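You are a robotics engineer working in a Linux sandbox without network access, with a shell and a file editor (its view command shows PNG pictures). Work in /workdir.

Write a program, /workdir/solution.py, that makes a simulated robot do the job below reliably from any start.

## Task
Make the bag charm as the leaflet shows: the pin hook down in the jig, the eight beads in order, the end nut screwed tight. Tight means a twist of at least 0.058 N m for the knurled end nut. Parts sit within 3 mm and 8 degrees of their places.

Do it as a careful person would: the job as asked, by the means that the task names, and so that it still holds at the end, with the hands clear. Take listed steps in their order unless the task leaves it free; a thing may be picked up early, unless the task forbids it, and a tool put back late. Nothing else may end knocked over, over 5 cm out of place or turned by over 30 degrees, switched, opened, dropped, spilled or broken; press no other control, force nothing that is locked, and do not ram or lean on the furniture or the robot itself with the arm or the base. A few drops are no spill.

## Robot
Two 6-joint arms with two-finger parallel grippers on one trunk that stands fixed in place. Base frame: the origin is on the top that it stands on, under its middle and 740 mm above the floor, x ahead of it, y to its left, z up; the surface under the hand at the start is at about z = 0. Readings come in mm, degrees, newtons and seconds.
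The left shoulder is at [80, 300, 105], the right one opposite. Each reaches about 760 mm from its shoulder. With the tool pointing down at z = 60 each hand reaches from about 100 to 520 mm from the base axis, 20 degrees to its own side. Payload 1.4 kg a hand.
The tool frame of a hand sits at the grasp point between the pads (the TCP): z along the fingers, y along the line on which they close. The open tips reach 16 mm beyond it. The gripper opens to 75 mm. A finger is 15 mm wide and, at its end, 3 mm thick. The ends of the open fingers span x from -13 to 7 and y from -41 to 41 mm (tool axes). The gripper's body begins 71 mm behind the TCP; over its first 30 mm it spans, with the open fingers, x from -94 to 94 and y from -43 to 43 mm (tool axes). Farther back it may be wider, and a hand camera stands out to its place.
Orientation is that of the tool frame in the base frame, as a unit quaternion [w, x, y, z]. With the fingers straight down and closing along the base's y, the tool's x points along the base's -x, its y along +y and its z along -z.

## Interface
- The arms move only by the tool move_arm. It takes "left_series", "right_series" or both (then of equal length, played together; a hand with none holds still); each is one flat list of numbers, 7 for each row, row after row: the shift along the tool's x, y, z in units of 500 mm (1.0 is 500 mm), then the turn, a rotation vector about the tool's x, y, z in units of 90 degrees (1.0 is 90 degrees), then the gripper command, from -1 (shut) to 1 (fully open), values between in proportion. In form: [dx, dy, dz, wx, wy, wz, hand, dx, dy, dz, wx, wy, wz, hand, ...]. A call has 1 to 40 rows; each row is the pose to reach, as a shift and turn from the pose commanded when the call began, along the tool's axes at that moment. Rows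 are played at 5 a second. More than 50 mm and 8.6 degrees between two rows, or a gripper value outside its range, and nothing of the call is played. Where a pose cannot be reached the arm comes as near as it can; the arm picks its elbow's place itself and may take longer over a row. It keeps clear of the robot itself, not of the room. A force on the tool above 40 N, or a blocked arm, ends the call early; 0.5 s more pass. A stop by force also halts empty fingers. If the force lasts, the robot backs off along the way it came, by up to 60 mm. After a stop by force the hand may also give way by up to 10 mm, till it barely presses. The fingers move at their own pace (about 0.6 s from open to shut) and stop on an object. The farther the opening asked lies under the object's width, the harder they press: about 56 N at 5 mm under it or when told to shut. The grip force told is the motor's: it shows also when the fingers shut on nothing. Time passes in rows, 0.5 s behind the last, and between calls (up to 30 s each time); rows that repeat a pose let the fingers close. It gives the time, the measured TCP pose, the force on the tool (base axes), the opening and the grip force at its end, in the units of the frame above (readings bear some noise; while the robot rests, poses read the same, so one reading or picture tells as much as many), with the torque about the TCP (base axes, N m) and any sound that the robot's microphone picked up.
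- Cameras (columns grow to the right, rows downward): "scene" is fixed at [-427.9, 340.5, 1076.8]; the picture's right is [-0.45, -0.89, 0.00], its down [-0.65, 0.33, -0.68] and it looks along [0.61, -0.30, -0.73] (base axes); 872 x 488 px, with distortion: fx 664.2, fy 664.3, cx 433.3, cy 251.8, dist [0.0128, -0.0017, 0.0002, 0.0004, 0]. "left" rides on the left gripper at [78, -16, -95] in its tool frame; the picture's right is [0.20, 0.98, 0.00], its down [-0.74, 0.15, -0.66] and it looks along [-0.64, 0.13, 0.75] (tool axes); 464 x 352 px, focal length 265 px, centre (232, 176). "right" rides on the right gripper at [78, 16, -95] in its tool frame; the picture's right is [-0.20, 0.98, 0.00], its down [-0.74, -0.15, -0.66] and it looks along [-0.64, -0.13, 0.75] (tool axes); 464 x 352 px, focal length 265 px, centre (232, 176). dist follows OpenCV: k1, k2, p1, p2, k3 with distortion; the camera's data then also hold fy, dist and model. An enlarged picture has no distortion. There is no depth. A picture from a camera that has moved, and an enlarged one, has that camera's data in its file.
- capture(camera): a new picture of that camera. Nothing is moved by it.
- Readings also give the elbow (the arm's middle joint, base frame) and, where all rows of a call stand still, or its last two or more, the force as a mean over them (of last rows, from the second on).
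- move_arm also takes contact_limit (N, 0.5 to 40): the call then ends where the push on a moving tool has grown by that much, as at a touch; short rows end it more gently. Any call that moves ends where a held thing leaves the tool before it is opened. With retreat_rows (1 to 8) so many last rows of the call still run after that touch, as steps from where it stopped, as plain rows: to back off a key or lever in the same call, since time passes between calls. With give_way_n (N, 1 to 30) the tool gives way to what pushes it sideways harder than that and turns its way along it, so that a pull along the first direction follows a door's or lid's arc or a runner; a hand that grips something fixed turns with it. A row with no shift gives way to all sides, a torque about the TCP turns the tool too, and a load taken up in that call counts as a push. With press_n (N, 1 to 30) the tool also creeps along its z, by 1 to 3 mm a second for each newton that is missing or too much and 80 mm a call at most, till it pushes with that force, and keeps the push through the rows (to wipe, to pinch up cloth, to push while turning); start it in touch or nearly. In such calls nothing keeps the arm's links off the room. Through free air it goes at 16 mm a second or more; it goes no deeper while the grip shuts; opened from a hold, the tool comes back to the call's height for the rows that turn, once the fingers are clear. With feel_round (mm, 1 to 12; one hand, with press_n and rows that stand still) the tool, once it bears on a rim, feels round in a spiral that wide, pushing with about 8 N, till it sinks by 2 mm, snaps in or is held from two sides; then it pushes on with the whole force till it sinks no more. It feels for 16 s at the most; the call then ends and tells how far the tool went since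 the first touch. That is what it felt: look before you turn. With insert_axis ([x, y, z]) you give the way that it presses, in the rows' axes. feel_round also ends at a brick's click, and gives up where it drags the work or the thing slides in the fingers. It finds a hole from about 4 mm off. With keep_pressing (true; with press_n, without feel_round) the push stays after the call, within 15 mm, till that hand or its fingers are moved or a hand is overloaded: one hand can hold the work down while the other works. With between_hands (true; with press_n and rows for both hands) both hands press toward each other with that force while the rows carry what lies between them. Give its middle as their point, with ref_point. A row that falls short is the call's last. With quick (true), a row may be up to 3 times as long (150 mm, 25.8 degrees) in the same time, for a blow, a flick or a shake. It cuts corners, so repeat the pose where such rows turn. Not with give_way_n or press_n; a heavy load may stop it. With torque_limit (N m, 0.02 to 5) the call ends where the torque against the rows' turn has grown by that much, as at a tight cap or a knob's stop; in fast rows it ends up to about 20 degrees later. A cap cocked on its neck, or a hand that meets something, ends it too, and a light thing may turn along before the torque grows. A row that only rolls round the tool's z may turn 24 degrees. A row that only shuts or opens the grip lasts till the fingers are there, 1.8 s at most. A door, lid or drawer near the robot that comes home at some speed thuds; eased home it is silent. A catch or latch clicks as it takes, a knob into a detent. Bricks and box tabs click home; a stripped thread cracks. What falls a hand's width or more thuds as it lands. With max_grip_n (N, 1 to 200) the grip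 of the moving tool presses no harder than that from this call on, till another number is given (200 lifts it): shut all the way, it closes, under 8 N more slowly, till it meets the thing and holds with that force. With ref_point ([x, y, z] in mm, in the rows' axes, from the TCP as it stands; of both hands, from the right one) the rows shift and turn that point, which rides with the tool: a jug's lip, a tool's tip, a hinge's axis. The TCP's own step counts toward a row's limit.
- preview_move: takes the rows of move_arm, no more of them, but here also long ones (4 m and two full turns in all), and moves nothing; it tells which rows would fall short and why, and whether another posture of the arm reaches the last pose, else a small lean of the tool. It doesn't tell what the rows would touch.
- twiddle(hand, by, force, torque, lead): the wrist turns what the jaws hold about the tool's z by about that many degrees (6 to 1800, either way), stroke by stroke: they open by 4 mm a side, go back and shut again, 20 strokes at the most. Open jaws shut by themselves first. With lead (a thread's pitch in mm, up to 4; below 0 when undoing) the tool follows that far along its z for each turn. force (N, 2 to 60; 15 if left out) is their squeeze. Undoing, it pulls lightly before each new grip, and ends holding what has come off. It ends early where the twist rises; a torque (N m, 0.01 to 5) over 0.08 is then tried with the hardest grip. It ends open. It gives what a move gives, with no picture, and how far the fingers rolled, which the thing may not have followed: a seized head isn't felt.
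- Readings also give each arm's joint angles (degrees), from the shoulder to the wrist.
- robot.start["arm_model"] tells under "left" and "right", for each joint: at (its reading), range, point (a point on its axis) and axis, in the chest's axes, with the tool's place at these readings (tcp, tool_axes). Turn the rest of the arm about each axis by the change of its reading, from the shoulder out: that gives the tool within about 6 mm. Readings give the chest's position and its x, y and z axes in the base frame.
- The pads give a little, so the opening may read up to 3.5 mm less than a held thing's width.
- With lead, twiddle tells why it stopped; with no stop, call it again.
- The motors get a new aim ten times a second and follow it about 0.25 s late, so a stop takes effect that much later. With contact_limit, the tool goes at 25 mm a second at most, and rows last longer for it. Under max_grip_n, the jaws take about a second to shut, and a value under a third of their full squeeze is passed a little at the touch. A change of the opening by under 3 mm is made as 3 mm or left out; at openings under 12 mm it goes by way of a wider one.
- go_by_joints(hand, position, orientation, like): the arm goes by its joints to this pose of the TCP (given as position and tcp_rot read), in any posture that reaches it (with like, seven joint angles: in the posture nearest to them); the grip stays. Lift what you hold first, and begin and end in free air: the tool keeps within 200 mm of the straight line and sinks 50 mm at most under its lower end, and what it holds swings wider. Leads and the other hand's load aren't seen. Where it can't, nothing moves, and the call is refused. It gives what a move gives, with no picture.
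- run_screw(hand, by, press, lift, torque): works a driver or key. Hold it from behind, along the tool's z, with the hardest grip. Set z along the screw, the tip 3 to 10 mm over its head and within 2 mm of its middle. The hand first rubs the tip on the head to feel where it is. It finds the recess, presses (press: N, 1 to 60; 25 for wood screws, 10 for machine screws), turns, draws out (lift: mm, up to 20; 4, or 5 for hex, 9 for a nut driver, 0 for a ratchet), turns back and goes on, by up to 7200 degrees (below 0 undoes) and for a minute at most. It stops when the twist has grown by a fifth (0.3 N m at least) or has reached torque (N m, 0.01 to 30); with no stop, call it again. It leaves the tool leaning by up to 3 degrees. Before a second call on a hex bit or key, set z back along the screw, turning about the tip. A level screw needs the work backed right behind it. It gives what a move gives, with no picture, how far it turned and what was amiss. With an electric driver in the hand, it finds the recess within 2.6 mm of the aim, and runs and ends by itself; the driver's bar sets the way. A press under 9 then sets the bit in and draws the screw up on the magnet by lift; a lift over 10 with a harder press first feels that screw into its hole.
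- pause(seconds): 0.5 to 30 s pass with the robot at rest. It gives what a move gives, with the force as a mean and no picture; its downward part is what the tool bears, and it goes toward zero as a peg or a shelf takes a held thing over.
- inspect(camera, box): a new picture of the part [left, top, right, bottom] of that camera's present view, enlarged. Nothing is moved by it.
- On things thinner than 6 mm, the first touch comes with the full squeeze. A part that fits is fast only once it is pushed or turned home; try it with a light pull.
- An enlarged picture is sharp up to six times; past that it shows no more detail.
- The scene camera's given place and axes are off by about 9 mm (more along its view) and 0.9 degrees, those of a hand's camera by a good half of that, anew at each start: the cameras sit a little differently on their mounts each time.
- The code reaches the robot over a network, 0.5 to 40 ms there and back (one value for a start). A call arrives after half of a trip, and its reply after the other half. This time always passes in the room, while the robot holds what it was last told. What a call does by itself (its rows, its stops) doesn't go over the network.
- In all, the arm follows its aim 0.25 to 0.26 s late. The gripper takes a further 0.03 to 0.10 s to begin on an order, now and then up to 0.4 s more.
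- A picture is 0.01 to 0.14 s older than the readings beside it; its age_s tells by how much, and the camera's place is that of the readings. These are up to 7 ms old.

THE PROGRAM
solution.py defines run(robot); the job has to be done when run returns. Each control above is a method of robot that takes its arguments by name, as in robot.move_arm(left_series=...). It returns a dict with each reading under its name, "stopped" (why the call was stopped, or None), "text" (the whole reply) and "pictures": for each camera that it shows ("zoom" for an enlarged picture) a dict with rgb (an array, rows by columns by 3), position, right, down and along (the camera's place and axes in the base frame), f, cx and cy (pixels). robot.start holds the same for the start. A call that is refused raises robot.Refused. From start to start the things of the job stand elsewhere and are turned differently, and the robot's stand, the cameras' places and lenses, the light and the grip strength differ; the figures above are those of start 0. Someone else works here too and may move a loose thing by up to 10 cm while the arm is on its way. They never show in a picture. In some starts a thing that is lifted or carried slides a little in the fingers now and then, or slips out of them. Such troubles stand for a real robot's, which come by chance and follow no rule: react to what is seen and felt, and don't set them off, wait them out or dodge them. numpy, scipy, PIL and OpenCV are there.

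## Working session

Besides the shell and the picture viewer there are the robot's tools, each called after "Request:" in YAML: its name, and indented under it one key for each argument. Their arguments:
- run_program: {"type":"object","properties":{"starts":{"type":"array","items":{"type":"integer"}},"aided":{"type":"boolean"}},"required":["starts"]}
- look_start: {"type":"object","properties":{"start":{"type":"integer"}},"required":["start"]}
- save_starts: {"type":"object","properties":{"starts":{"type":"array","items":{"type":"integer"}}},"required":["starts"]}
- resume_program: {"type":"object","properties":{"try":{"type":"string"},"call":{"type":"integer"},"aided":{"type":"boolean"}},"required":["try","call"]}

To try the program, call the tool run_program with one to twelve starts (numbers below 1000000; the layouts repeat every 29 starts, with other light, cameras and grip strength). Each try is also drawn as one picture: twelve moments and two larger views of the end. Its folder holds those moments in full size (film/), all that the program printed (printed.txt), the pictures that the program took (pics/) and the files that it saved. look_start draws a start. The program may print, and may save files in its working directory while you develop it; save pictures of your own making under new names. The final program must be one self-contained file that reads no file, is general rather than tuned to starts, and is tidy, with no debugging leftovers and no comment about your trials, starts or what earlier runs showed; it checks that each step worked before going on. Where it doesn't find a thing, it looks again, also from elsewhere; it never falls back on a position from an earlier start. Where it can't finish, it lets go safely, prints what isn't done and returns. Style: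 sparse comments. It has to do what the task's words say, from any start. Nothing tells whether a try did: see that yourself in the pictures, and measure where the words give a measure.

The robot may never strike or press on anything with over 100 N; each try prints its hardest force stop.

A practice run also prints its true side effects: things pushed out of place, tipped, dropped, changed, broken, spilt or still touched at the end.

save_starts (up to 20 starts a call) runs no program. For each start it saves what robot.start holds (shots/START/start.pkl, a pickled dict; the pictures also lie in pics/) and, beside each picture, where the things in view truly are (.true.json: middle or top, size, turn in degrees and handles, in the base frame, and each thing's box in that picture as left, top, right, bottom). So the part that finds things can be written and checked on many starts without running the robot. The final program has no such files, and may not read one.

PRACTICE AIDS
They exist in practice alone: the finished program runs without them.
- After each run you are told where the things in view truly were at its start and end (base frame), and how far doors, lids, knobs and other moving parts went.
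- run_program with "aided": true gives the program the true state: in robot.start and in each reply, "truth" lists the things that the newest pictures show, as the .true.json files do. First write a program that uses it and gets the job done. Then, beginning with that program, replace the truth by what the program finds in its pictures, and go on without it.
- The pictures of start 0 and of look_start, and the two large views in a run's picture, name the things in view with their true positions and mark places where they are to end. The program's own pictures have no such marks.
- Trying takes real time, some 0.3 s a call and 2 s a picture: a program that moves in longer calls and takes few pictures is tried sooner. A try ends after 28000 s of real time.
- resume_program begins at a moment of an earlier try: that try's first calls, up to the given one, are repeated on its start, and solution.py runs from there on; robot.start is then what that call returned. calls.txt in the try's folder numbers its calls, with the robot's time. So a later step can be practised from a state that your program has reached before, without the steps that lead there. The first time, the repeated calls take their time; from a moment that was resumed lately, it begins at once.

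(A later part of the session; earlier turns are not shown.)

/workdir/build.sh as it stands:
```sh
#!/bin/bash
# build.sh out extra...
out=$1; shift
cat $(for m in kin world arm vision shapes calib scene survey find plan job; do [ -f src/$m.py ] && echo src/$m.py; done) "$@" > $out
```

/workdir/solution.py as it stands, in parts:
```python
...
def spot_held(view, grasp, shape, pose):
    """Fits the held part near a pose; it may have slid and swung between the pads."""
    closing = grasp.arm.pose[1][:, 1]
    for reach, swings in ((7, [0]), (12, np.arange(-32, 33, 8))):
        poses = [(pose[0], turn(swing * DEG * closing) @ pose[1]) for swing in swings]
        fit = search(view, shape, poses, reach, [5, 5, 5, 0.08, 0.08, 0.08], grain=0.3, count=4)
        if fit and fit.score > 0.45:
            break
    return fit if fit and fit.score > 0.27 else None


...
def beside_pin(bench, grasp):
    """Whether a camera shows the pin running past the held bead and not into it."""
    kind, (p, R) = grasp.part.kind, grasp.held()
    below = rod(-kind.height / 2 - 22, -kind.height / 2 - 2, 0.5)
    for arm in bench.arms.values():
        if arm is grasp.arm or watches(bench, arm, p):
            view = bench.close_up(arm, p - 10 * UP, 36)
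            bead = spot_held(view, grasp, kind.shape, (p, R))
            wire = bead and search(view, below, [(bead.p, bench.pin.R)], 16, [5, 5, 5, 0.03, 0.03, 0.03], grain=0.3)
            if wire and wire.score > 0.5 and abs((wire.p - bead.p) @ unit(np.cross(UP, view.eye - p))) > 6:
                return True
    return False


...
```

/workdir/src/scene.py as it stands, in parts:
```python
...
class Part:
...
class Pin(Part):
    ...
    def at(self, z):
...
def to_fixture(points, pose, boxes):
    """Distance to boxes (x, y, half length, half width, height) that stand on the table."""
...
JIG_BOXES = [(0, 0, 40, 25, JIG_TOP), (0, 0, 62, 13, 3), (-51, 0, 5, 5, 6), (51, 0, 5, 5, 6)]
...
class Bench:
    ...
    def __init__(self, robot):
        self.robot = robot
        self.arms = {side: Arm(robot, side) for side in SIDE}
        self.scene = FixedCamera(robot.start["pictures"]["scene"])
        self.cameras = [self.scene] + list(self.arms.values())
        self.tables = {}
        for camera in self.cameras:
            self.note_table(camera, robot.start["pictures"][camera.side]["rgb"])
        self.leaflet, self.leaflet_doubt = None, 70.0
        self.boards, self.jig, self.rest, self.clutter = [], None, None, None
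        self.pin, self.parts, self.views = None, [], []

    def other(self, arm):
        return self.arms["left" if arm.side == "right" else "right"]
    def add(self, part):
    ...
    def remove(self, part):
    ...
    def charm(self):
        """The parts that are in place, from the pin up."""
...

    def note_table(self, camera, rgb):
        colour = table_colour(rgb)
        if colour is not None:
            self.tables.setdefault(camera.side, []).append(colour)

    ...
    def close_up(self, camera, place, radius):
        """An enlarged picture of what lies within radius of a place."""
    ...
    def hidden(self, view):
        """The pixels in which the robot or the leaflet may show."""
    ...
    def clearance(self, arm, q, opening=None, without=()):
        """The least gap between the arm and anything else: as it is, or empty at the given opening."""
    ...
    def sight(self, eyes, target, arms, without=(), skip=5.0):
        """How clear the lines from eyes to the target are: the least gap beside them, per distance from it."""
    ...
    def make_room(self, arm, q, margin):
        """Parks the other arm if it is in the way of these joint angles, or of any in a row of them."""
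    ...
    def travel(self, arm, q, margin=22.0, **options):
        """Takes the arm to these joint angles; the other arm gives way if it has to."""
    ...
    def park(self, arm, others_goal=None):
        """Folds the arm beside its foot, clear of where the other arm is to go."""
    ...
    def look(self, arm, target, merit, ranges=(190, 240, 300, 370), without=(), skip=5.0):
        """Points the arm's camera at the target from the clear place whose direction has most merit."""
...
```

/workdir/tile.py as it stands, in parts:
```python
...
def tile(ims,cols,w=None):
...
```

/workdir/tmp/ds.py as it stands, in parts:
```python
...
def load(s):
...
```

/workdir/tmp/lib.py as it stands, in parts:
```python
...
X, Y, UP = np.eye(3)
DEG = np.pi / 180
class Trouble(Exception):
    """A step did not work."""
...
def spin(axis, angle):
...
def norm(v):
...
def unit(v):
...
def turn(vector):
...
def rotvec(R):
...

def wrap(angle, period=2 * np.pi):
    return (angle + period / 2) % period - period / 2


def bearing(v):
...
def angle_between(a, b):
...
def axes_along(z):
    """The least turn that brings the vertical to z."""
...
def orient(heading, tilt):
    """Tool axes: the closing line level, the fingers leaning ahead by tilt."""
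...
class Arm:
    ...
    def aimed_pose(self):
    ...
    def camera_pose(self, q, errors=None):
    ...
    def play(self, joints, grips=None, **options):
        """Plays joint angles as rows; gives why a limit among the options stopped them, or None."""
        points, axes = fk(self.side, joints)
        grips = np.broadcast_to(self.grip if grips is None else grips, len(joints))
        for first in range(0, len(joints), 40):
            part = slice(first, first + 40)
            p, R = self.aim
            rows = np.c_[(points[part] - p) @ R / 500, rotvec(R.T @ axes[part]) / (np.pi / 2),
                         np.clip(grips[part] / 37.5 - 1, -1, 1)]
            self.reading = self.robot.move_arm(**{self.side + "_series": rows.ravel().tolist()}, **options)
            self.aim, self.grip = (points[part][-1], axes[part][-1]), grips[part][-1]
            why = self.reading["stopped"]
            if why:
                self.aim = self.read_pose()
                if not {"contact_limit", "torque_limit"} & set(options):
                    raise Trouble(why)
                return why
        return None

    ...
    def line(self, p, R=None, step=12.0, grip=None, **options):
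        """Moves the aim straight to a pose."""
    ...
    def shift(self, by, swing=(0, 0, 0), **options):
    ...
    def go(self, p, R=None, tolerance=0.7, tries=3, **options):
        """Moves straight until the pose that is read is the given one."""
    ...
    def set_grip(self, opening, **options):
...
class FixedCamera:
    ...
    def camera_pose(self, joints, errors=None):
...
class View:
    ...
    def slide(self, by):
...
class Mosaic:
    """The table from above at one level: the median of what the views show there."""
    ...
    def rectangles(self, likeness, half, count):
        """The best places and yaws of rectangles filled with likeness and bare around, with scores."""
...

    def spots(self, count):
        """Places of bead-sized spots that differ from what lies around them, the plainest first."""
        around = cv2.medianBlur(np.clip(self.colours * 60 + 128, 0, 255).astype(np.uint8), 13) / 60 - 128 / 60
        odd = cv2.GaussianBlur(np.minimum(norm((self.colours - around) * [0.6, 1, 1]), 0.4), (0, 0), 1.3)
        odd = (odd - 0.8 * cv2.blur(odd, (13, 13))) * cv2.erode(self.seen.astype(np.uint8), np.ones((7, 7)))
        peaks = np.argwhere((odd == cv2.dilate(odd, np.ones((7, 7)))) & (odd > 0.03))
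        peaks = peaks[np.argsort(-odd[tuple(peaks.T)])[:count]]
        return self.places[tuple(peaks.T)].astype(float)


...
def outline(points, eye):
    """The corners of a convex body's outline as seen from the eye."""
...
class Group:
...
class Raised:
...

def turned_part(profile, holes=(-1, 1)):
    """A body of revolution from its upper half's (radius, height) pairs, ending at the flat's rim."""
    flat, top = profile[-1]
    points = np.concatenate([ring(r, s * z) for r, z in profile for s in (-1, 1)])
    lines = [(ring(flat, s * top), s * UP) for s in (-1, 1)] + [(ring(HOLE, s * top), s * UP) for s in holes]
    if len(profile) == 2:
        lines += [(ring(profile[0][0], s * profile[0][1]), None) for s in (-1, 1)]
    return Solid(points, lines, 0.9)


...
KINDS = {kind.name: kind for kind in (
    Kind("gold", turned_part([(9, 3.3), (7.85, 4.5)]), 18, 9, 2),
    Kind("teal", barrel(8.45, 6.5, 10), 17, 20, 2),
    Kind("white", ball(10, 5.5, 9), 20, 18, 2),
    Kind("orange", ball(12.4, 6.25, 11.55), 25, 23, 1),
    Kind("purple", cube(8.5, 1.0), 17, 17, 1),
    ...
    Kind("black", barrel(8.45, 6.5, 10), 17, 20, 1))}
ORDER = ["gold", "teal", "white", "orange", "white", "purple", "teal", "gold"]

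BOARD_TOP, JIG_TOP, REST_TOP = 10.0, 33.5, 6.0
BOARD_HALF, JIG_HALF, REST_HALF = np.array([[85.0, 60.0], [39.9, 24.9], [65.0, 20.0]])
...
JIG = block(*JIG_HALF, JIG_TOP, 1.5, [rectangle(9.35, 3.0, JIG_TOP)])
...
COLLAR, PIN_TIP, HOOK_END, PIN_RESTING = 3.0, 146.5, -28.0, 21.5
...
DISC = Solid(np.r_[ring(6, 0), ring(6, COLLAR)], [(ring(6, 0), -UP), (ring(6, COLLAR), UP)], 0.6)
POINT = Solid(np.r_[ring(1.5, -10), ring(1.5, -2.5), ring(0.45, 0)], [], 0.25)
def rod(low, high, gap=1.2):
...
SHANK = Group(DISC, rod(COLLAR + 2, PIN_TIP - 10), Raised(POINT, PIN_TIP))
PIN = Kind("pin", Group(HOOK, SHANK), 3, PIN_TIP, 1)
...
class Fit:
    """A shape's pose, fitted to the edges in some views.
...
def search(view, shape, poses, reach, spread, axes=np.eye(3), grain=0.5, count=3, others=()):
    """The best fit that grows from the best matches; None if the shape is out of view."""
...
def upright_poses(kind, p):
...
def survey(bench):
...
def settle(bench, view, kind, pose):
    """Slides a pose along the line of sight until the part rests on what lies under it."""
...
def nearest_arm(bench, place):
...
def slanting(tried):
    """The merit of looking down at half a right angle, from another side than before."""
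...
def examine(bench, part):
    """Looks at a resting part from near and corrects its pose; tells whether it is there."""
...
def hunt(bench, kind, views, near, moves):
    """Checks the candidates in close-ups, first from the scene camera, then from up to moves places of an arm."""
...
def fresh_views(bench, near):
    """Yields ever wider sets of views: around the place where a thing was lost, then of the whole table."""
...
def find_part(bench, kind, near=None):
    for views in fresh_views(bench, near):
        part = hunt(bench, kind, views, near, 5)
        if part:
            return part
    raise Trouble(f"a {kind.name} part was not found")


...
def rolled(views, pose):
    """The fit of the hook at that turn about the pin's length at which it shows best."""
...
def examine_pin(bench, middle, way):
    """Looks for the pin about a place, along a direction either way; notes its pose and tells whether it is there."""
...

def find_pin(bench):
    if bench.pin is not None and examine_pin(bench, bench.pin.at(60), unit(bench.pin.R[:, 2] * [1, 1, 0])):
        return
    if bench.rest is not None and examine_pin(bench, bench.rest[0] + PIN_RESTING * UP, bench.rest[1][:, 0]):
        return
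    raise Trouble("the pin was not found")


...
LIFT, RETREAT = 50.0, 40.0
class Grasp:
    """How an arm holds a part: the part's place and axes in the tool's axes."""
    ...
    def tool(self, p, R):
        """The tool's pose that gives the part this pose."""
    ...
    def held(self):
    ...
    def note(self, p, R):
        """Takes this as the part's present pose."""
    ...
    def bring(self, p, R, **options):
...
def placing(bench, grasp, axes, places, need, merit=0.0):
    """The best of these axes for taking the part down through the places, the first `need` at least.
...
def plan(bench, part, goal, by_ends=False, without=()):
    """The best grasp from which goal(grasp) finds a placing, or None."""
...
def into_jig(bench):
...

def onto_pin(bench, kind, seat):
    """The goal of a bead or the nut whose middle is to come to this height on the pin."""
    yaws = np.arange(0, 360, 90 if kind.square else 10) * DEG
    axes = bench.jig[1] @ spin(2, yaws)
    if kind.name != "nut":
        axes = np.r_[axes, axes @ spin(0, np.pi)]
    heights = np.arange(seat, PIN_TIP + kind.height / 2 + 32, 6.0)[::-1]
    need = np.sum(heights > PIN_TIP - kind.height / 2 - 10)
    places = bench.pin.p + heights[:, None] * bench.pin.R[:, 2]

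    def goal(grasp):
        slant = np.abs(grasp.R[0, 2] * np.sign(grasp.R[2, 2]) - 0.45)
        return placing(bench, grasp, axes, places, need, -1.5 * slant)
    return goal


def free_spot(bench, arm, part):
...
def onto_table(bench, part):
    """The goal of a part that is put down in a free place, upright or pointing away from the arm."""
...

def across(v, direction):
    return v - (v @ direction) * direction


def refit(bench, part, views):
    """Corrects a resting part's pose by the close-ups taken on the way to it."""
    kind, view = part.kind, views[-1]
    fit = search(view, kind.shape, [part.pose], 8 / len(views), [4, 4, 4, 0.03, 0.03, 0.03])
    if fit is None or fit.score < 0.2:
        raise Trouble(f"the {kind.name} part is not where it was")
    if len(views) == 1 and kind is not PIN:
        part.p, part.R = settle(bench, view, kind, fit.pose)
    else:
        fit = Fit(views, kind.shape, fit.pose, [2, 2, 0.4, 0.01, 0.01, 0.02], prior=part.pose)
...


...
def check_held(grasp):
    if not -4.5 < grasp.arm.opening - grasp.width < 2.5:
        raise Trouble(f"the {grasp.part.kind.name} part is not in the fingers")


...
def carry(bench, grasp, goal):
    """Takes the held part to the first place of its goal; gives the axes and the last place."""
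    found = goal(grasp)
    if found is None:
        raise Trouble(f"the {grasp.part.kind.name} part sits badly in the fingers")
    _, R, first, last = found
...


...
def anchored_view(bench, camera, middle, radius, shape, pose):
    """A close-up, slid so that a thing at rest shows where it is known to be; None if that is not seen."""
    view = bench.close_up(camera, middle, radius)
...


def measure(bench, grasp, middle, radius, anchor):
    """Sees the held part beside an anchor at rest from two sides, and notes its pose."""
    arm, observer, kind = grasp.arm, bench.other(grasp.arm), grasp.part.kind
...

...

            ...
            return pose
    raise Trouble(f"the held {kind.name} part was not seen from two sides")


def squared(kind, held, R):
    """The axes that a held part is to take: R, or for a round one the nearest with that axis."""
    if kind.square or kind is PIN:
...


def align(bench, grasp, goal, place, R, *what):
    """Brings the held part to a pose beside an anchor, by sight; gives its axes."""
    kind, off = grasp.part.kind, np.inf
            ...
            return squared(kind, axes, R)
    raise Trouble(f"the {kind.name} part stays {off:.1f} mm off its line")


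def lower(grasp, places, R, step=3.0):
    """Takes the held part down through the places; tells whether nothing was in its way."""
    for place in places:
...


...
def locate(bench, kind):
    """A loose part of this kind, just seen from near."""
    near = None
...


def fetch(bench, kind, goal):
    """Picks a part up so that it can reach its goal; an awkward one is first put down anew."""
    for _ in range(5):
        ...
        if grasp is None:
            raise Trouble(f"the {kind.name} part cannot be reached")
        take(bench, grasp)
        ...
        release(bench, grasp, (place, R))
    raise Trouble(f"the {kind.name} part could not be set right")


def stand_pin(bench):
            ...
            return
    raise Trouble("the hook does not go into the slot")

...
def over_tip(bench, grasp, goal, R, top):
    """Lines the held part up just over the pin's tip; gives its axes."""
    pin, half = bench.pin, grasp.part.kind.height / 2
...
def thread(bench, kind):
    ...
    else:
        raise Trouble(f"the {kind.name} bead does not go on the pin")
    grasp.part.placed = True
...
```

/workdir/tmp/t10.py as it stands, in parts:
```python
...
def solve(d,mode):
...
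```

```bash
cd /workdir && cp -r src tmp/src_v1 && python - <<'E'
import re
def sub(path, old, new):
    s=open(path).read(); assert s.count(old)==1,(path,old,s.count(old)); open(path,'w').write(s.replace(old,new))

sub('src/shapes.py','''def turned_part(profile''','''class Stack:
    """Solids at heights on one axis, seen from above; those from the blank one on only hide the others."""

    def __init__(self, levels, blank=None):
        self.levels, self.blank = levels, blank

    def edges(self, eye):
        parts = []
        for number, (solid, height) in enumerate(self.levels[:self.blank]):
            points, directions = Raised(solid, height).edges(eye)
            shown = np.ones(len(points), bool)
            for cover, level in self.levels[number + 1:number + 3]:
                rim = outline(cover.points + level * UP, eye) - eye
                sides = (points - eye) @ np.cross(rim, np.roll(rim, 1, 0)).T
                shown &= (sides > 0).any(1) & (sides < 0).any(1)
            parts.append((points[shown], directions[shown]))
        return [np.concatenate(part) for part in zip(*parts)]


def turned_part(profile''')
sub('src/shapes.py','''"purple", "teal", "gold"]
''','''"purple", "teal", "gold"]
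NUT = KINDS["nut"]
''')
sub('src/scene.py','''        self.pin, self.parts, self.views = None, [], []
''','''        self.pin, self.parts, self.views = None, [], []
        self.grasp, self.tight = None, False
''')
sub('src/scene.py','''    def note_table(self''','''    def stack_top(self):
        """How far up the pin the beads reach."""
        return COLLAR + sum(part.kind.height for part in self.charm()[1:] if part.kind is not NUT)

    def note_table(self''')
sub('src/kin.py','''def wrap(angle''','''def across(v, direction):
    return v - (v @ direction) * direction


def meeting_point(eyes, rays):
    flat = [np.eye(3) - np.outer(ray, ray) for ray in rays]
    return np.linalg.solve(sum(flat), sum(P @ eye for P, eye in zip(flat, eyes)))


def wrap(angle''')
sub('src/plan.py','''    """The goal of a bead or the nut whose middle is to come to this height on the pin."""
    yaws = np.arange(0, 360, 90 if kind.square else 10) * DEG
    axes = bench.jig[1] @ spin(2, yaws)
    if kind.name != "nut":
        axes = np.r_[axes, axes @ spin(0, np.pi)]
''','''    """The goal of a bead whose middle is to come to this height on the pin."""
    axes = bench.jig[1] @ spin(2, np.arange(0, 360, 90 if kind.square else 10) * DEG)
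    axes = np.r_[axes, axes @ spin(0, np.pi)]
''')
sub('src/plan.py','''
    def goal(grasp):
        slant = np.abs(grasp.R[0, 2] * np.sign(grasp.R[2, 2]) - 0.45)
        return placing(bench, grasp, axes, places, need, -1.5 * slant)
    return goal
''','''    return lambda grasp: placing(bench, grasp, axes, places, need, slant_merit(grasp))


def clear_turns(bench, grasp, place):
    """The longest clockwise row of yaws that a part held upright can take at a place and above it."""
    arm, yaws = grasp.arm, np.arange(0, -720, -5) * DEG
    q, room = arm.reach(*grasp.tool(place + np.array([[[0]], [[15]], [[32]]]) * UP, spin(2, yaws[:72])))
    good = (room > 5).all(0)
    if good.any():
        good[good] = bench.clearance(arm, q[:, good], grasp.opening, [grasp.part, bench.pin, bench.other(arm)]).min(0) > 1.5
    rows = ndimage.label(np.tile(good, 2))[0]
    yaws = yaws[rows == np.bincount(rows, rows > 0).argmax()] if good.any() else yaws[:0]
    return yaws[max(0, len(yaws) - 29) // 2:][:29]


def onto_thread(bench, place):
    """The goal of the nut: over the pin, with room to turn it clockwise."""
    def goal(grasp):
        yaws = clear_turns(bench, grasp, place)
        return (len(yaws) / 20 + slant_merit(grasp), spin(2, yaws[1]), place + 30 * UP, place) if len(yaws) > 8 else None
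    return goal


def crown_grasp(bench, part, place):
    """The grasp of the charm's top at a place that can turn farthest, and its yaws."""
    options = [Grasp(arm, part, 13.3 * UP, orient(0.0, tilt * DEG).T, part.kind.width, 26.0)
               for tilt in (30, 25, 35, 40) for arm in bench.arms.values()]
    grasp, yaws = max(((grasp, clear_turns(bench, grasp, place)) for grasp in options), key=lambda option: len(option[1]))
    if len(yaws) < 9:
        raise Trouble("there is no room at the top of the charm")
    return grasp, yaws
''')
sub('src/plan.py','''def onto_pin(bench''','''def slant_merit(grasp):
    return -1.5 * np.abs(grasp.R[0, 2] * np.sign(grasp.R[2, 2]) - 0.45)


def onto_pin(bench''')
sub('src/vision.py','''        around = cv2.medianBlur(np.clip(self.colours * 60 + 128, 0, 255).astype(np.uint8), 13) / 60 - 128 / 60
        odd = cv2.GaussianBlur(np.minimum(norm((self.colours - around) * [0.6, 1, 1]), 0.4), (0, 0), 1.3)
''','''        odd = cv2.GaussianBlur(self.oddness(), (0, 0), 1.3)
''')
sub('src/vision.py','''    def spots(self, count):''','''    def oddness(self):
        around = cv2.medianBlur(np.clip(self.colours * 60 + 128, 0, 255).astype(np.uint8), 13) / 60 - 128 / 60
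        return np.minimum(norm((self.colours - around) * [0.6, 1, 1]), 0.4)

    def spots(self, count):''')
s=open('src/find.py').read()
s=s[:s.index('def find_pin(bench):')]+'''def streaks(bench, views):
    """The middles and directions of thin straight streaks on the table, the plainest first."""
    found = []
    for view in views:
        mosaic = Mosaic([view], [bench.hidden(view)], 4)
        odd = mosaic.oddness() * cv2.erode(mosaic.seen.astype(np.uint8), np.ones((5, 5)))
        free = to_fixture(mosaic.places, bench.jig, JIG_BOXES) > 10
        found += mosaic.rectangles(odd * free, np.array([60, 2.6]), 3)
    lines = []
    for score, (p, R) in sorted(found, key=lambda line: -line[0]):
        if score > 0.04 and all(norm(across(p - q, way)) > 15 or abs(R[:, 0] @ way) < 0.98 for q, way in lines):
            lines.append((p + 4 * UP, R[:, 0]))
    return lines


def find_pin(bench, near=None):
    if bench.pin is not None:
        near = bench.pin.at(60)
        if examine_pin(bench, near, unit(bench.pin.R[:, 2] * [1, 1, 0])):
            return
    elif near is None and bench.rest is not None:
        near = bench.rest[0] + PIN_RESTING * UP
        if examine_pin(bench, near, bench.rest[1][:, 0]):
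            return
    bench.pin = None
    for views in fresh_views(bench, near):
        if any(examine_pin(bench, *line) for line in streaks(bench, views)[:4]):
            return
    raise Trouble("the pin was not found")
'''
open('src/find.py','w').write(s)
E
cat > src/job.py <<'E'


# ---------------------------------------------------------------- handling

GRIP, HARDEST_GRIP = 25, 200
SLOT = Raised(JIG, -JIG_TOP)


def refit(bench, part, views):
    """Corrects a resting part's pose by the close-ups taken on the way to it."""
    kind, view = part.kind, views[-1]
    fit = search(view, kind.shape, [part.pose], 8 / len(views), [4, 4, 4, 0.03, 0.03, 0.03])
    if fit is None or fit.score < 0.2:
        raise Trouble(f"the {kind.name} part is not where it was")
    if len(views) == 1 and kind is not PIN:
        part.p, part.R = settle(bench, view, kind, fit.pose)
    else:
        fit = Fit(views, kind.shape, fit.pose, [2, 2, 0.4, 0.01, 0.01, 0.02], prior=part.pose)
        part.p, part.R = fit.p, fit.R if kind is PIN else part.R


def take(bench, grasp):
    arm, part = grasp.arm, grasp.part
    p, R = grasp.tool(*part.pose)
    bench.travel(arm, arm.reach(p - LIFT * R[:, 2], R)[0], grip=grasp.opening)
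    views = []
    for back in (15, 0):
        views.append(bench.close_up(arm, *((part.at(15), 50) if part.kind is PIN else (part.p, 24))))
        refit(bench, part, views)
        p, R = grasp.tool(*part.pose)
        arm.go(p - back * R[:, 2], R)
    grasp.note(*part.pose)
    bench.remove(part)
    bench.grasp = grasp
    arm.set_grip(0, max_grip_n=GRIP)
    arm.shift(LIFT * UP)
    check_held(grasp)


def check_held(grasp):
    if not max(grasp.width - 4.5, 0.8) < grasp.arm.opening < grasp.width + 2.5:
        raise Trouble(f"the {grasp.part.kind.name} part is not in the fingers")


def release(bench, grasp, pose):
    arm, part = grasp.arm, grasp.part
    arm.set_grip(max(grasp.width + 10, arm.grip))
    arm.load, (part.p, part.R) = arm.load[:0], pose
    bench.remove(part)
    bench.add(part)
    arm.shift(-RETREAT * arm.pose[1][:, 2])


def carry(bench, grasp, goal):
    """Takes the held part to the first place of its goal; gives the axes and the last place."""
    found = goal(grasp)
    if found is None:
        raise Trouble(f"the {grasp.part.kind.name} part sits badly in the fingers")
    _, R, first, last = found
    way = first - grasp.held()[0]
    if norm(way[:2]) < 20 and way[2] > 0:
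        grasp.arm.shift(way[2] * UP)
    bench.travel(grasp.arm, grasp.arm.reach(*grasp.tool(first, R))[0], 15.0)
    check_held(grasp)
    return R, last


def put_down(bench, grasp, goal):
    R, place = carry(bench, grasp, goal)
    grasp.bring(place, R, tries=2)
    release(bench, grasp, (place, R))
    bench.grasp = None


def watches(bench, arm, target):
    eye, axes = arm.camera_pose(arm.joints)
    return (norm(target - eye) < 400 and angle_between(target - eye, axes[:, 2]) < 30 * DEG
            and bench.sight(eye, target, [bench.other(arm)], bench.charm(), 12.0) > 0.05)


def anchored_view(bench, camera, middle, radius, shape, pose):
    """A close-up, slid so that a thing at rest shows where it is known to be; None if that is not seen."""
    view = bench.close_up(camera, middle, radius)
    spread = [8, 8, 3, 0.003, 0.003, 0.003] if shape is SLOT else [8, 8, 0.1, 0.003, 0.003, 0.02]
    fit = search(view, shape, [pose], 10, spread, axes_along(unit(pose[0] - view.eye)), grain=0.3)
    if fit is None or fit.score < 0.25:
        return None
    view.slide(pose[0] - fit.p)
    return view


def spot_held(view, grasp, shape, pose, swung=True):
    """Fits the held part near a pose; it may have slid and swung between the pads."""
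    p, R = grasp.arm.pose
    pads = p + 12 * R[:, 2]
    for reach, swings in ((7, [0]), (12, np.arange(-32, 33, 8) if swung else [0])):
        turns = [turn(swing * DEG * R[:, 1]) for swing in swings]
        poses = [(pads + swing @ (pose[0] - pads), swing @ pose[1]) for swing in turns]
        fit = search(view, shape, poses, reach, [5, 5, 5] + [0.08 if swung else 0.03] * 3, grain=0.3, count=4)
        if fit and fit.score > 0.45:
            break
    return fit if fit and fit.score > 0.27 else None


def asideness(way, rays):
    return np.max([np.abs(np.sin(bearing(way) - bearing(ray))) for ray in rays] or [0], 0)


def measure(bench, grasp, middle, radius, anchor):
    """Sees the held part beside an anchor at rest from two sides, and notes its pose."""
    arm, observer, kind = grasp.arm, bench.other(grasp.arm), grasp.part.kind
    shape, pose, closing = SHANK if kind is PIN else kind.shape, grasp.held(), arm.pose[1][:, 1]
    views, fits, rays, tried = [], [], [], []

    def merit(way):
        behind_finger = np.maximum(np.abs(way @ closing) - 0.7, 0) * (kind is not PIN)
        repeated = sum(np.maximum(way @ other - 0.85, 0) for other in tried)
        return 3 * np.minimum(asideness(way, rays), 0.85) - 2 * np.abs(way[:, 2] - 0.3) - 8 * (behind_finger + repeated)

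    check_held(grasp)
    for attempt in range(6):
        camera = observer if attempt else arm
        if attempt > 1:
            bench.look(observer, middle, merit, (240, 300), bench.charm(), 12.0)
        elif attempt and not watches(bench, observer, middle):
            continue
        tried.append(unit(camera.camera_pose(camera.joints)[0] - middle))
        view = anchored_view(bench, camera, middle, radius, *anchor)
        fit = view and spot_held(view, grasp, shape, pose, kind is PIN or not views)
        if not fit or (kind is not PIN and fit.shown < 0.4 and attempt < 4):
            continue
        views.append(view)
        fits.append(fit)
        rays.append(unit(view.eye - fit.p))
        pose = (fit if kind is PIN else max(fits, key=lambda fit: fit.evidence)).pose
        if asideness(rays[-1], rays) > 0.5:
            p = meeting_point([view.eye for view in views], rays)
            pose = Fit(views, shape, (p, pose[1]), [2, 2, 2, 0.03, 0.03, 0.03], reach=0.9).pose
            pose = (pose[0], rolled(views, pose).R) if kind is PIN else pose
            grasp.note(*pose)
            return pose
    raise Trouble(f"the held {kind.name} part was not seen from two sides")


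def beside_pin(bench, grasp):
    """Whether a camera shows the pin running past the held bead and not into it."""
    kind, (p, R) = grasp.part.kind, grasp.held()
    below = rod(-kind.height / 2 - 22, -kind.height / 2 - 2, 0.5)
    for arm in bench.arms.values():
        if arm is grasp.arm or watches(bench, arm, p):
            view = bench.close_up(arm, p - 10 * UP, 36)
            bead = spot_held(view, grasp, kind.shape, (p, R))
            wire = bead and search(view, below, [(bead.p, bench.pin.R)], 16, [5, 5, 5, 0.03, 0.03, 0.03], grain=0.3)
            if wire and wire.score > 0.5 and abs((wire.p - bead.p) @ unit(np.cross(UP, view.eye - p))) > 6:
                return True
    return False


def squared(kind, held, R):
    """The axes that a held part is to take: R, or for a round one the nearest with that axis."""
    if kind.square or kind is PIN:
        return R
    return turn(np.cross(held[:, 2], R[:, 2])) @ held


def align(bench, grasp, goal, place, R, *what):
    """Brings the held part to a pose beside an anchor, by sight; gives its axes."""
    kind, off = grasp.part.kind, np.inf
    for attempt in range(7):
        R = squared(kind, grasp.held()[1], R)
        if norm(rotvec(R @ grasp.held()[1].T)) > 12 * DEG:
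            R = carry(bench, grasp, goal)[0]
        grasp.bring(place, R)
        p, axes = measure(bench, grasp, *what)
        off = norm(across(p - place, R[:, 2])) + 0.25 * norm(rotvec(axes @ squared(kind, axes, R).T)) / DEG
        if off < 1.0 + 0.2 * attempt and abs((p - place) @ R[:, 2]) < 2:
            return squared(kind, axes, R)
    raise Trouble(f"the {kind.name} part stays {off:.1f} mm off its line")


def lower(grasp, places, R, step=3.0):
    """Takes the held part down through the places; tells whether nothing was in its way."""
    for place in places:
        grasp.bring(place, R, step=step, tries=1)
        if (grasp.held()[0] - place)[2] > 3.5:
            return False
    return True


def sweep(grasp, centre, yaw, rate=8.0, **options):
    """Turns the hand about the vertical through centre, by rate degrees a row."""
    start = bearing((grasp.arm.aimed_pose[1] @ grasp.R)[:, 0])
    angle = wrap(yaw - start)
    yaws = start + np.linspace(0, angle, int(abs(angle) / (rate * DEG)) + 2)
    return grasp.arm.play(grasp.arm.reach(*grasp.tool(centre, spin(2, yaws)))[0], **options)


# --------------------------------------------------------------- the charm

def charm_anchor(bench, height, depth, cover=None):
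    """The shape of the charm from depth under a height upward, and its pose about that height.

    A cover, given as (kind, height), hides what lies behind it.
    """
    pin, top = bench.pin, bench.stack_top()
    parts = [(part.kind, (part.p - pin.p)[2]) for part in bench.charm()[1:]]
    parts = [(kind, z) for kind, z in parts if z + kind.height / 2 > height - depth and not (cover and kind is cover[0] is NUT)]
    levels = [(DISC, 0.0)] * (height - depth < COLLAR) + [(kind.shape, z) for kind, z in parts]
    shapes = [Stack(levels + ([(cover[0].shape, cover[1])] if cover else []), len(levels))] if levels else []
    if not cover and not any(kind is NUT for kind, _ in parts):
        low = max(top, height - depth)
        shapes += [Raised(POINT, PIN_TIP)] + [rod(low, PIN_TIP - 10, 0.5)] * (low < PIN_TIP - 12)
    return Raised(Group(*shapes), -height), (pin.at(height), pin.R)


def confirm(bench, part, least=0.25):
    """Whether a part shows in its place on the charm."""
    kind, tried = part.kind, []
    middle, shape = (part.p + 15 * UP, SHANK) if kind is PIN else (part.p, kind.shape)
    below = [other for other in bench.charm()[1:] if other is not part]
    anchor = (below[-1].kind.shape, below[-1].pose) if below else (SLOT, (bench.jig[0] + JIG_TOP * UP, bench.jig[1]))
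    for attempt, arm in enumerate([*bench.arms.values()] + [nearest_arm(bench, middle)] * 2):
        if attempt > 1:
            bench.look(arm, middle, lambda way: slanting(tried)(way) - 2 * way[:, 2], (240, 300), bench.charm(), 15.0)
        elif not watches(bench, arm, middle):
            continue
        tried.append(unit(arm.camera_pose(arm.joints)[0] - middle))
        view = anchored_view(bench, arm, middle, 36, *anchor)
        poses = upright_poses(kind, part.p) if kind.square else [part.pose]
        fit = view and search(view, shape, poses, 3, [1, 1, 0.1, 0.02, 0.02, 0.04], axes_along(tried[-1]), grain=0.3)
        if fit and fit.score > least and norm(fit.p - part.p) < (3.5 if kind is NUT else 2):
            return fit
    return None


def stance(bench):
    """The pose of the standing pin, seen from two sides."""
    pin, views, tried = bench.pin, [], []
    middle, shape = pin.at(62), charm_anchor(bench, 0.0, 0.0)[0]
    arm = nearest_arm(bench, middle)
    bench.park(bench.other(arm))
    leans = [turn(bench.jig[1] @ [x * DEG, y * DEG, 0]) for x in (-3, -1, 1, 3) for y in np.arange(-24, 25, 2)]
    poses = [(pin.p + 19 * (lean[:, 2] - UP), lean @ pin.R) for lean in leans]

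    def merit(way):
        return 2 * asideness(way, [view.eye - middle for view in views]) + slanting(tried)(way) - way[:, 2]

    for _ in range(5):
        bench.look(arm, middle, merit, (300, 370), bench.charm(), 15.0)
        tried.append(unit(arm.camera_pose(arm.joints)[0] - middle))
        view = anchored_view(bench, arm, middle, 100, SLOT, (pin.p, bench.jig[1]))
        fit = view and search(view, shape, poses, 2, [1, 1, 0.4, 0.1, 0.1, 0.02], grain=0.7, others=views)
        if fit and fit.score > 0.25:
            views.append(view)
            if asideness(tried[-1], [view.eye - middle for view in views]) > 0.5:
                return fit.pose
    raise Trouble("the pin does not show in the jig")


def straighten(bench):
    """Stands the pin upright if it leans."""
    pin, top = bench.pin, bench.charm()[-1]
    part = top if top.kind is NUT else pin
    height = (top.p - pin.p)[2] if top.kind is NUT else max(PIN_TIP - 12, bench.stack_top() + 8.5)
    for attempt in range(4):
        p, R = stance(bench)
        crown = p + height * R[:, 2]
        if norm((crown - pin.at(height))[:2]) < 1.6 + 0.3 * attempt:
            return
        grasp, yaws = crown_grasp(bench, part, pin.at(height))
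        arm, upright = grasp.arm, spin(2, yaws[len(yaws) // 2])
        leaning = axes_along(R[:, 2]) @ upright
        bench.travel(arm, arm.reach(*grasp.tool(crown + 30 * UP, leaning))[0], 12.0, grip=36)
        grasp.bring(crown, leaning, step=6.0)
        view = anchored_view(bench, arm, crown, 30, charm_anchor(bench, height, 35)[0], (crown, R))
        error = arm.camera_pose(arm.joints)[0] - view.eye if view else 0
        grasp.bring(crown + error, leaning)
        arm.set_grip(0, max_grip_n=GRIP)
        grasp.bring(pin.at(height) + error, upright, step=3.0, tries=2)
        arm.set_grip(36)
        arm.shift(RETREAT * UP)
    raise Trouble("the pin leans in the jig")


def nut_gap(bench, arm, expected):
    """The gap under the nut on the pin, as the arm's camera shows it; None if it does not."""
    top = bench.stack_top()
    place = bench.pin.at(top + expected + NUT.height / 2)
    view = anchored_view(bench, arm, place - 4 * UP, 26, *charm_anchor(bench, top, 20, (NUT, (place - bench.pin.p)[2])))
    fit = view and search(view, NUT.shape, [(place, bench.pin.R)], 7, [3, 3, 0.3, 0.03, 0.03, 0.03],
                          axes_along(unit(place - view.eye)), grain=0.3)
    if not fit or fit.score < 0.3:
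        return None
    seen = meeting_point([view.eye, place], [unit(fit.p - view.eye), UP])
    return expected + (seen - place)[2] if norm((seen - place)[:2]) < 1.2 else None


# ----------------------------------------------------------------- the job

NUT_RESTS = 4.2     # the gap under the nut before its thread takes
TWIST = 0.11        # N m, about twice the least that counts as tight


def locate(bench, kind):
    """A loose part of this kind, just seen from near."""
    near = None
    for _ in range(4):
        loose = [part for part in bench.parts if part.kind is kind and not part.placed]
        part = max(loose, key=lambda part: abs(part.R[2, 2])) if loose and near is None else find_part(bench, kind, near)
        if examine(bench, part):
            return part
        near = part.p
        bench.remove(part)
    raise Trouble(f"a {kind.name} part was not found")


def fetch(bench, kind, goal):
    """Picks a part up so that it can reach its goal; an awkward one is first put down anew."""
    for _ in range(5):
        if kind is PIN:
            find_pin(bench)
        part = bench.pin if kind is PIN else locate(bench, kind)
        grasp = plan(bench, part, goal)
        if grasp:
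            take(bench, grasp)
            return grasp
        staging = onto_table(bench, part)
        grasp = plan(bench, part, staging, by_ends=True)
        if grasp is None:
            raise Trouble(f"the {kind.name} part cannot be reached")
        take(bench, grasp)
        put_down(bench, grasp, staging)
    raise Trouble(f"the {kind.name} part could not be set right")


def seat_of(bench, kind):
    """The pose of the next part on the charm."""
    if kind is PIN:
        return bench.jig[0] + JIG_TOP * UP, bench.jig[1]
    return bench.pin.at(bench.stack_top() + kind.height / 2 + (kind is NUT) * NUT_RESTS / 2), bench.pin.R


def leave(bench, grasp, pose):
    """Lets go of a part on the charm and checks that it is there."""
    release(bench, grasp, pose)
    if not confirm(bench, grasp.part):
        raise Trouble(f"the {grasp.part.kind.name} part is not in its place")
    bench.grasp = None


def stand_pin(bench):
    goal = into_jig(bench)
    grasp = fetch(bench, PIN, goal)
    R, seat = carry(bench, grasp, goal)
    for _ in range(4):
        R = align(bench, grasp, goal, seat + (5 - HOOK_END) * UP, R, seat + 18 * UP, 36, (SLOT, seat_of(bench, PIN)))
        if lower(grasp, seat + np.array([[22], [15], [8], [-0.5]]) * UP, R):
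            grasp.part.placed = True
            leave(bench, grasp, (seat, R))
            return straighten(bench)
    raise Trouble("the hook does not go into the slot")


def over_tip(bench, grasp, goal, R):
    """Lines the held part up just over the pin's tip; gives its axes."""
    pin, half = bench.pin, grasp.part.kind.height / 2
    depth = 40 if bench.stack_top() < PIN_TIP - 40 else PIN_TIP - bench.stack_top() + 1
    for gap in (12, 5):
        R = align(bench, grasp, goal, pin.at(PIN_TIP + gap + half), R, pin.at(PIN_TIP + 4), 30, charm_anchor(bench, PIN_TIP, depth))
    return R


def lift_off(bench, grasp):
    grasp.arm.shift((bench.pin.at(PIN_TIP + 15 + grasp.part.kind.height / 2) - grasp.held()[0])[2] * UP)


def thread(bench, kind):
    pin, (seat, _) = bench.pin, seat_of(bench, kind)
    goal = onto_pin(bench, kind, (seat - pin.p)[2] + 1)
    grasp = fetch(bench, kind, goal)
    R, last = carry(bench, grasp, goal)
    through = pin.at(PIN_TIP - min(8 + kind.height / 2, PIN_TIP - (seat - pin.p)[2] - 1))
    for _ in range(4):
        R = over_tip(bench, grasp, goal, R)
        if lower(grasp, [pin.at(PIN_TIP + kind.height / 2 - 6), through], R) and not beside_pin(bench, grasp):
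            break
        lift_off(bench, grasp)
    else:
        raise Trouble(f"the {kind.name} bead does not go on the pin")
    grasp.part.placed = True
    bench.make_room(grasp.arm, grasp.arm.reach(*grasp.tool(np.linspace(through, last, 4), R))[0], 8)
    grasp.bring(last, R, step=6.0, tries=1)
    leave(bench, grasp, (seat, R))


def start_nut(bench):
    """Sets the nut on the pin and gives it a first turn under a light push."""
    rest = bench.pin.at(bench.stack_top() + NUT_RESTS + NUT.height / 2)
    goal = onto_thread(bench, rest - 2 * UP)
    grasp = fetch(bench, NUT, goal)
    arm, R = grasp.arm, carry(bench, grasp, goal)[0]
    for _ in range(4):
        R = over_tip(bench, grasp, goal, R)
        lower(grasp, [rest + 3 * UP, rest], R, 2.0)
        gap = nut_gap(bench, arm, NUT_RESTS)
        if gap is not None and gap < NUT_RESTS + 2:
            break
        lift_off(bench, grasp)
    else:
        raise Trouble("the nut does not go on the pin")
    grasp.part.placed = True
    p, axes = arm.aimed_pose
    centre, yaws = p + axes @ grasp.p - (gap - NUT_RESTS + 2) * UP, clear_turns(bench, grasp, rest - 2 * UP)
    if len(yaws):
        bench.make_room(arm, arm.reach(*grasp.tool(centre, spin(2, yaws)))[0], 10)
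        sweep(grasp, centre, yaws[-1])
    leave(bench, grasp, seat_of(bench, NUT))


def sound_out(bench, grasp, yaws):
    """Swings the open hand over the nut; gives the aim at which the nut's middle would be when seated."""
    arm, top, eyes, rays, sags = grasp.arm, bench.stack_top(), [], [], []
    above = grasp.part.p + 22 * UP
    anchor = charm_anchor(bench, top, 20, (NUT, (grasp.part.p - bench.pin.p)[2]))
    bench.park(bench.other(arm), arm.reach(*grasp.tool(above, spin(2, yaws)))[0])
    bench.travel(arm, arm.reach(*grasp.tool(above, spin(2, yaws[-1])))[0], 12.0, grip=grasp.opening)
    for yaw in np.linspace(yaws[-1], yaws[0], 4):
        sweep(grasp, above, yaw)
        sags.append(arm.aimed_pose[0] - arm.pose[0])
        view = anchored_view(bench, arm, bench.pin.at(top), 28, *anchor)
        if view:
            eyes.append(arm.camera_pose(arm.joints)[0])
            rays.append(unit(bench.pin.at(top) - view.eye))
    if len(rays) < 3:
        raise Trouble("the top of the charm was not seen")
    return meeting_point(eyes, rays) + NUT.height / 2 * UP + np.mean(sags, 0)


def screw(bench):
    """Runs the nut down stroke by stroke until its twist has stopped two strokes in a row."""
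    nut = bench.charm()[-1]
    grasp, yaws = crown_grasp(bench, nut, nut.p)
    arm, seated = grasp.arm, sound_out(bench, grasp, yaws)
    gap, gaps, unseen, stops = NUT_RESTS / 2, [], 0, 0
    for stroke in range(90):
        seen = nut_gap(bench, arm, gap)
        gap, unseen = (gap, unseen + 1) if seen is None else (max(seen, 0.0), 0)
        gaps.append(gap)
        if unseen > 2 or (stroke > 14 and gap > gaps[-15] - 0.3):
            raise Trouble("the nut does not run down the thread")
        centre, feel = seated + gap * UP, gap < 1.3 or unseen
        arm.line(*grasp.tool(centre, spin(2, yaws[0])), step=6.0)
        arm.set_grip(0, max_grip_n=HARDEST_GRIP if feel else GRIP)
        push = min(2 + 0.2 * stroke, 4) * (gap > NUT_RESTS - 1) * UP
        if stops:
            stopped = sweep(grasp, centre, yaws[8], 3.0, torque_limit=TWIST)
        else:
            stopped = sweep(grasp, centre - push, yaws[-1], **({"torque_limit": TWIST} if feel else {}))
        arm.set_grip(grasp.opening)
        stops = stops + 1 if stopped and gap < 0.9 else 0
        if stops == 2:
            bench.tight, nut.p = True, bench.pin.at(bench.stack_top() + NUT.height / 2)
            return arm.shift(RETREAT * UP)
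        sweep(grasp, centre, yaws[0])
    raise Trouble("the nut does not get tight")


def let_go(bench):
    """Empties the hands and backs them off; a part that is not on the charm is put on the table."""
    grasp = bench.grasp
    if grasp and len(grasp.arm.load):
        arm, part = grasp.arm, grasp.part
        if part.placed or arm.opening < 0.8:
            return release(bench, grasp, grasp.held())
        grasp.width = arm.opening
        arm.shift(RETREAT * UP)
        return put_down(bench, grasp, onto_table(bench, part))
    for arm in bench.arms.values():
        if arm.grip < 20:
            arm.set_grip(30)
        if bench.clearance(arm, arm.joints) < 12:
            arm.shift(-25 * arm.pose[1][:, 2])


def recover(bench):
    """After a mishap: frees the hands, stands the pin upright and finds the part that was handled last."""
    let_go(bench)
    part = bench.grasp and bench.grasp.part
    if part:
        bench.remove(part)
    for arm in bench.arms.values():
        bench.park(arm)
    at_jig = part is None or norm((part.p - bench.jig[0])[:2]) < 70
    if bench.charm() and at_jig:
        straighten(bench)
    if part is None:
        return
    placed = Pin(seat_of(bench, PIN)) if part.kind is PIN else Part(part.kind, seat_of(bench, part.kind))
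    if at_jig and confirm(bench, placed, 0.36):
        placed.placed = True
        bench.add(placed)
    elif part.kind is PIN:
        find_pin(bench, part.at(60) * [1, 1, 0])
    else:
        find_part(bench, part.kind, part.p * [1, 1, 0] + 10 * UP)
    bench.grasp = None


def take_stock(bench):
    survey(bench)
    for kind in [KINDS[name] for name in ORDER] + [NUT]:
        if sum(part.kind is kind for part in bench.parts) < kind.count:
            hunt(bench, kind, bench.views, None, 3)


def steps_left(bench):
    """What is still to do, as names and actions."""
    steps = [("the pin", stand_pin)]
    steps += [(f"the {name} bead", lambda bench, name=name: thread(bench, KINDS[name])) for name in ORDER]
    steps += [("setting the nut on", start_nut)]
    first = [("finding the things", take_stock)] * (bench.clutter is None)
    return first + steps[len(bench.charm()):] + [("screwing the nut tight", screw)] * (not bench.tight)


def work(bench):
    """Does the steps in order and tries again after mishaps; gives the last mishap if it gives up."""
    mishaps, upset = [], False
    while True:
        steps = steps_left(bench)
        try:
            if upset:
                recover(bench)
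                upset = False
            elif steps:
                steps[0][1](bench)
            else:
                return straighten(bench)
        except Exception as mishap:
            upset = True
            mishaps.append(len(steps))
            if mishaps.count(len(steps)) > 6 or len(mishaps) > 24:
                return mishap


def finish(bench):
    mishap = work(bench)
    for action in [let_go] * 2 * bool(mishap) + [lambda bench, arm=arm: bench.park(arm) for arm in bench.arms.values()]:
        try:
            action(bench)
        except Trouble as trouble:
            print("A hand could not be drawn back:", trouble)
    if mishap:
        print(f"Not done: {', '.join(name for name, _ in steps_left(bench)) or 'standing the pin upright'} ({mishap}).")
    else:
        print("The charm is made.")
E
./build.sh tmp/lib.py && python -c "import sys; sys.path.insert(0,'tmp'); import lib" && cat tmp/ds.py | head -60
```

```text
import sys,pickle,json,time,types,glob;sys.path.insert(0,'/workdir');sys.path.insert(0,'/workdir/tmp')
from tile import tile
from lib import *
import lib
np.set_printoptions(precision=2,suppress=True,linewidth=200)
RUNS={int(r.split('start')[1]):r for r in glob.glob('/workdir/runs/00[78]_start*')}
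NAME={'gold':'gold','teal':'teal','white':'white','large':'orange','purple':'purple','knurled':'nut','pink':'pink','green':'green','black':'black'}
def things(s):
    T=[]
    for c in ('scene','left','right'):
        for t in json.load(open(f'/workdir/shots/{s%29}/pics/000_{c}.true.json'))['things']:
            if not any(u['name']==t['name'] and u['centre']==t['centre'] for u in T): T.append(t)
    return T
def truth(s):
    T=things(s)
    return [(NAME[t['name'].split()[0]],np.array(t['centre']),t['tilt'],t['yaw']) for t in T if t['name'].split()[0] in NAME]
def load(s):
    D=pickle.load(open(RUNS[s]+'/log.pkl','rb'))
    b=Bench(types.SimpleNamespace(start=D['start'])); cams={c.side:c for c in b.cameras}; V=[]
    for e in D['log']:
        if e['tag']=='survey': b.note_table(cams[e['side']],cv2.imdecode(e['png'],1))
    for e in D['log']:
        v=View.__new__(View); v.camera=cams[e['side']]; v.table=np.median(b.tables[e['side']],0); v.rgb=cv2.imdecode(e['png'],1); v.f=e['f']; v.centre=e['centre']; v.size=np.array(v.rgb.shape[1::-1]); v.joints=e['joints']; v.fields={}
        v.hands=[]
        for arm,(c,r) in zip(b.arms.values(),e['arms']):
            op=e.get('opening',75); H=hand_spheres(arm.side,op)[:,:3]; C=c[:len(H)]
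            R=Rotation.align_vectors(C-C.mean(0),H-H.mean(0))[0].as_matrix(); p=C.mean(0)-R@H.mean(0)
            v.hands.append((arm,v.joints if arm is v.camera else ik(arm.side,p,R)[0],op))
        v.update(); v.e=e; v.tag=e['tag']; V.append(v)
    b.leaflet,_=find_leaflet([V[0]]); b.leaflet_doubt=30
    return b,V
def draw(v,shape,pose,im=None,col=(0,255,0),k=1):
    if im is None: im=cv2.resize(v.rgb[...,::-1],None,fx=k,fy=k,interpolation=cv2.INTER_CUBIC)
    for u in seen_edges(v,shape,pose)[1]*k: im[int(u[1]):int(u[1])+1+(k>1),int(u[0]):int(u[0])+1+(k>1)]=col
    return im
def crop(im,uv,r,w=200):
    return cv2.resize(cv2.getRectSubPix(im,(int(2*r),int(2*r)),(float(uv[0]),float(uv[1]))),(w,w),interpolation=cv2.INTER_CUBIC)
def rough(s):
    b,V=load(s)
    b.tips=[t for t in [fingertip(v,v.e['s']) for v in V if v.tag=='finger' and v.e['s']] if t]
    blobs=[(v,k,uv) for v in V if v.tag in('tile','survey') for k,uv,_ in colour_blobs(v,b.hidden(v))]
    beads=calibrate_roughly(b.cameras,blobs,b.tips)
    for v in V: v.update()
    return b,V,beads
def fine(b,V,beads,use_truth=None,dist=False):
    S=[]
    for v in V:
        if v.tag not in('blob','tile'): continue
        for k,m in beads:
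            p=m.state[:3]
            if not v.inside(v.project(p),14*v.f/v.depth(p)): continue
            poses=[(p,spin(2,a*DEG)) for a in (np.arange(0,90,10) if k.name in('purple','green') else [0])]
            f=search(v,k.shape,poses,6,[20,20,20,.01,.01,1] if v.tag=='blob' else [5,5,5,.01,.01,1],count=2)
            if f is None or f.score<.35: continue
            s=Sighting(v,m,v.project(f.p),.5,distance=norm(f.p-v.eye) if dist and v.tag=='blob' else None); s.view=v; s.fit=f; s.kind=k; S.append(s)
    for k,m in beads: m.level=rest_level(k,m.state[2]-2); m.doubt=.5
    adjust(b.cameras,S,b.tips)
    for v in V: v.update()
    return S
def cal(s):
```

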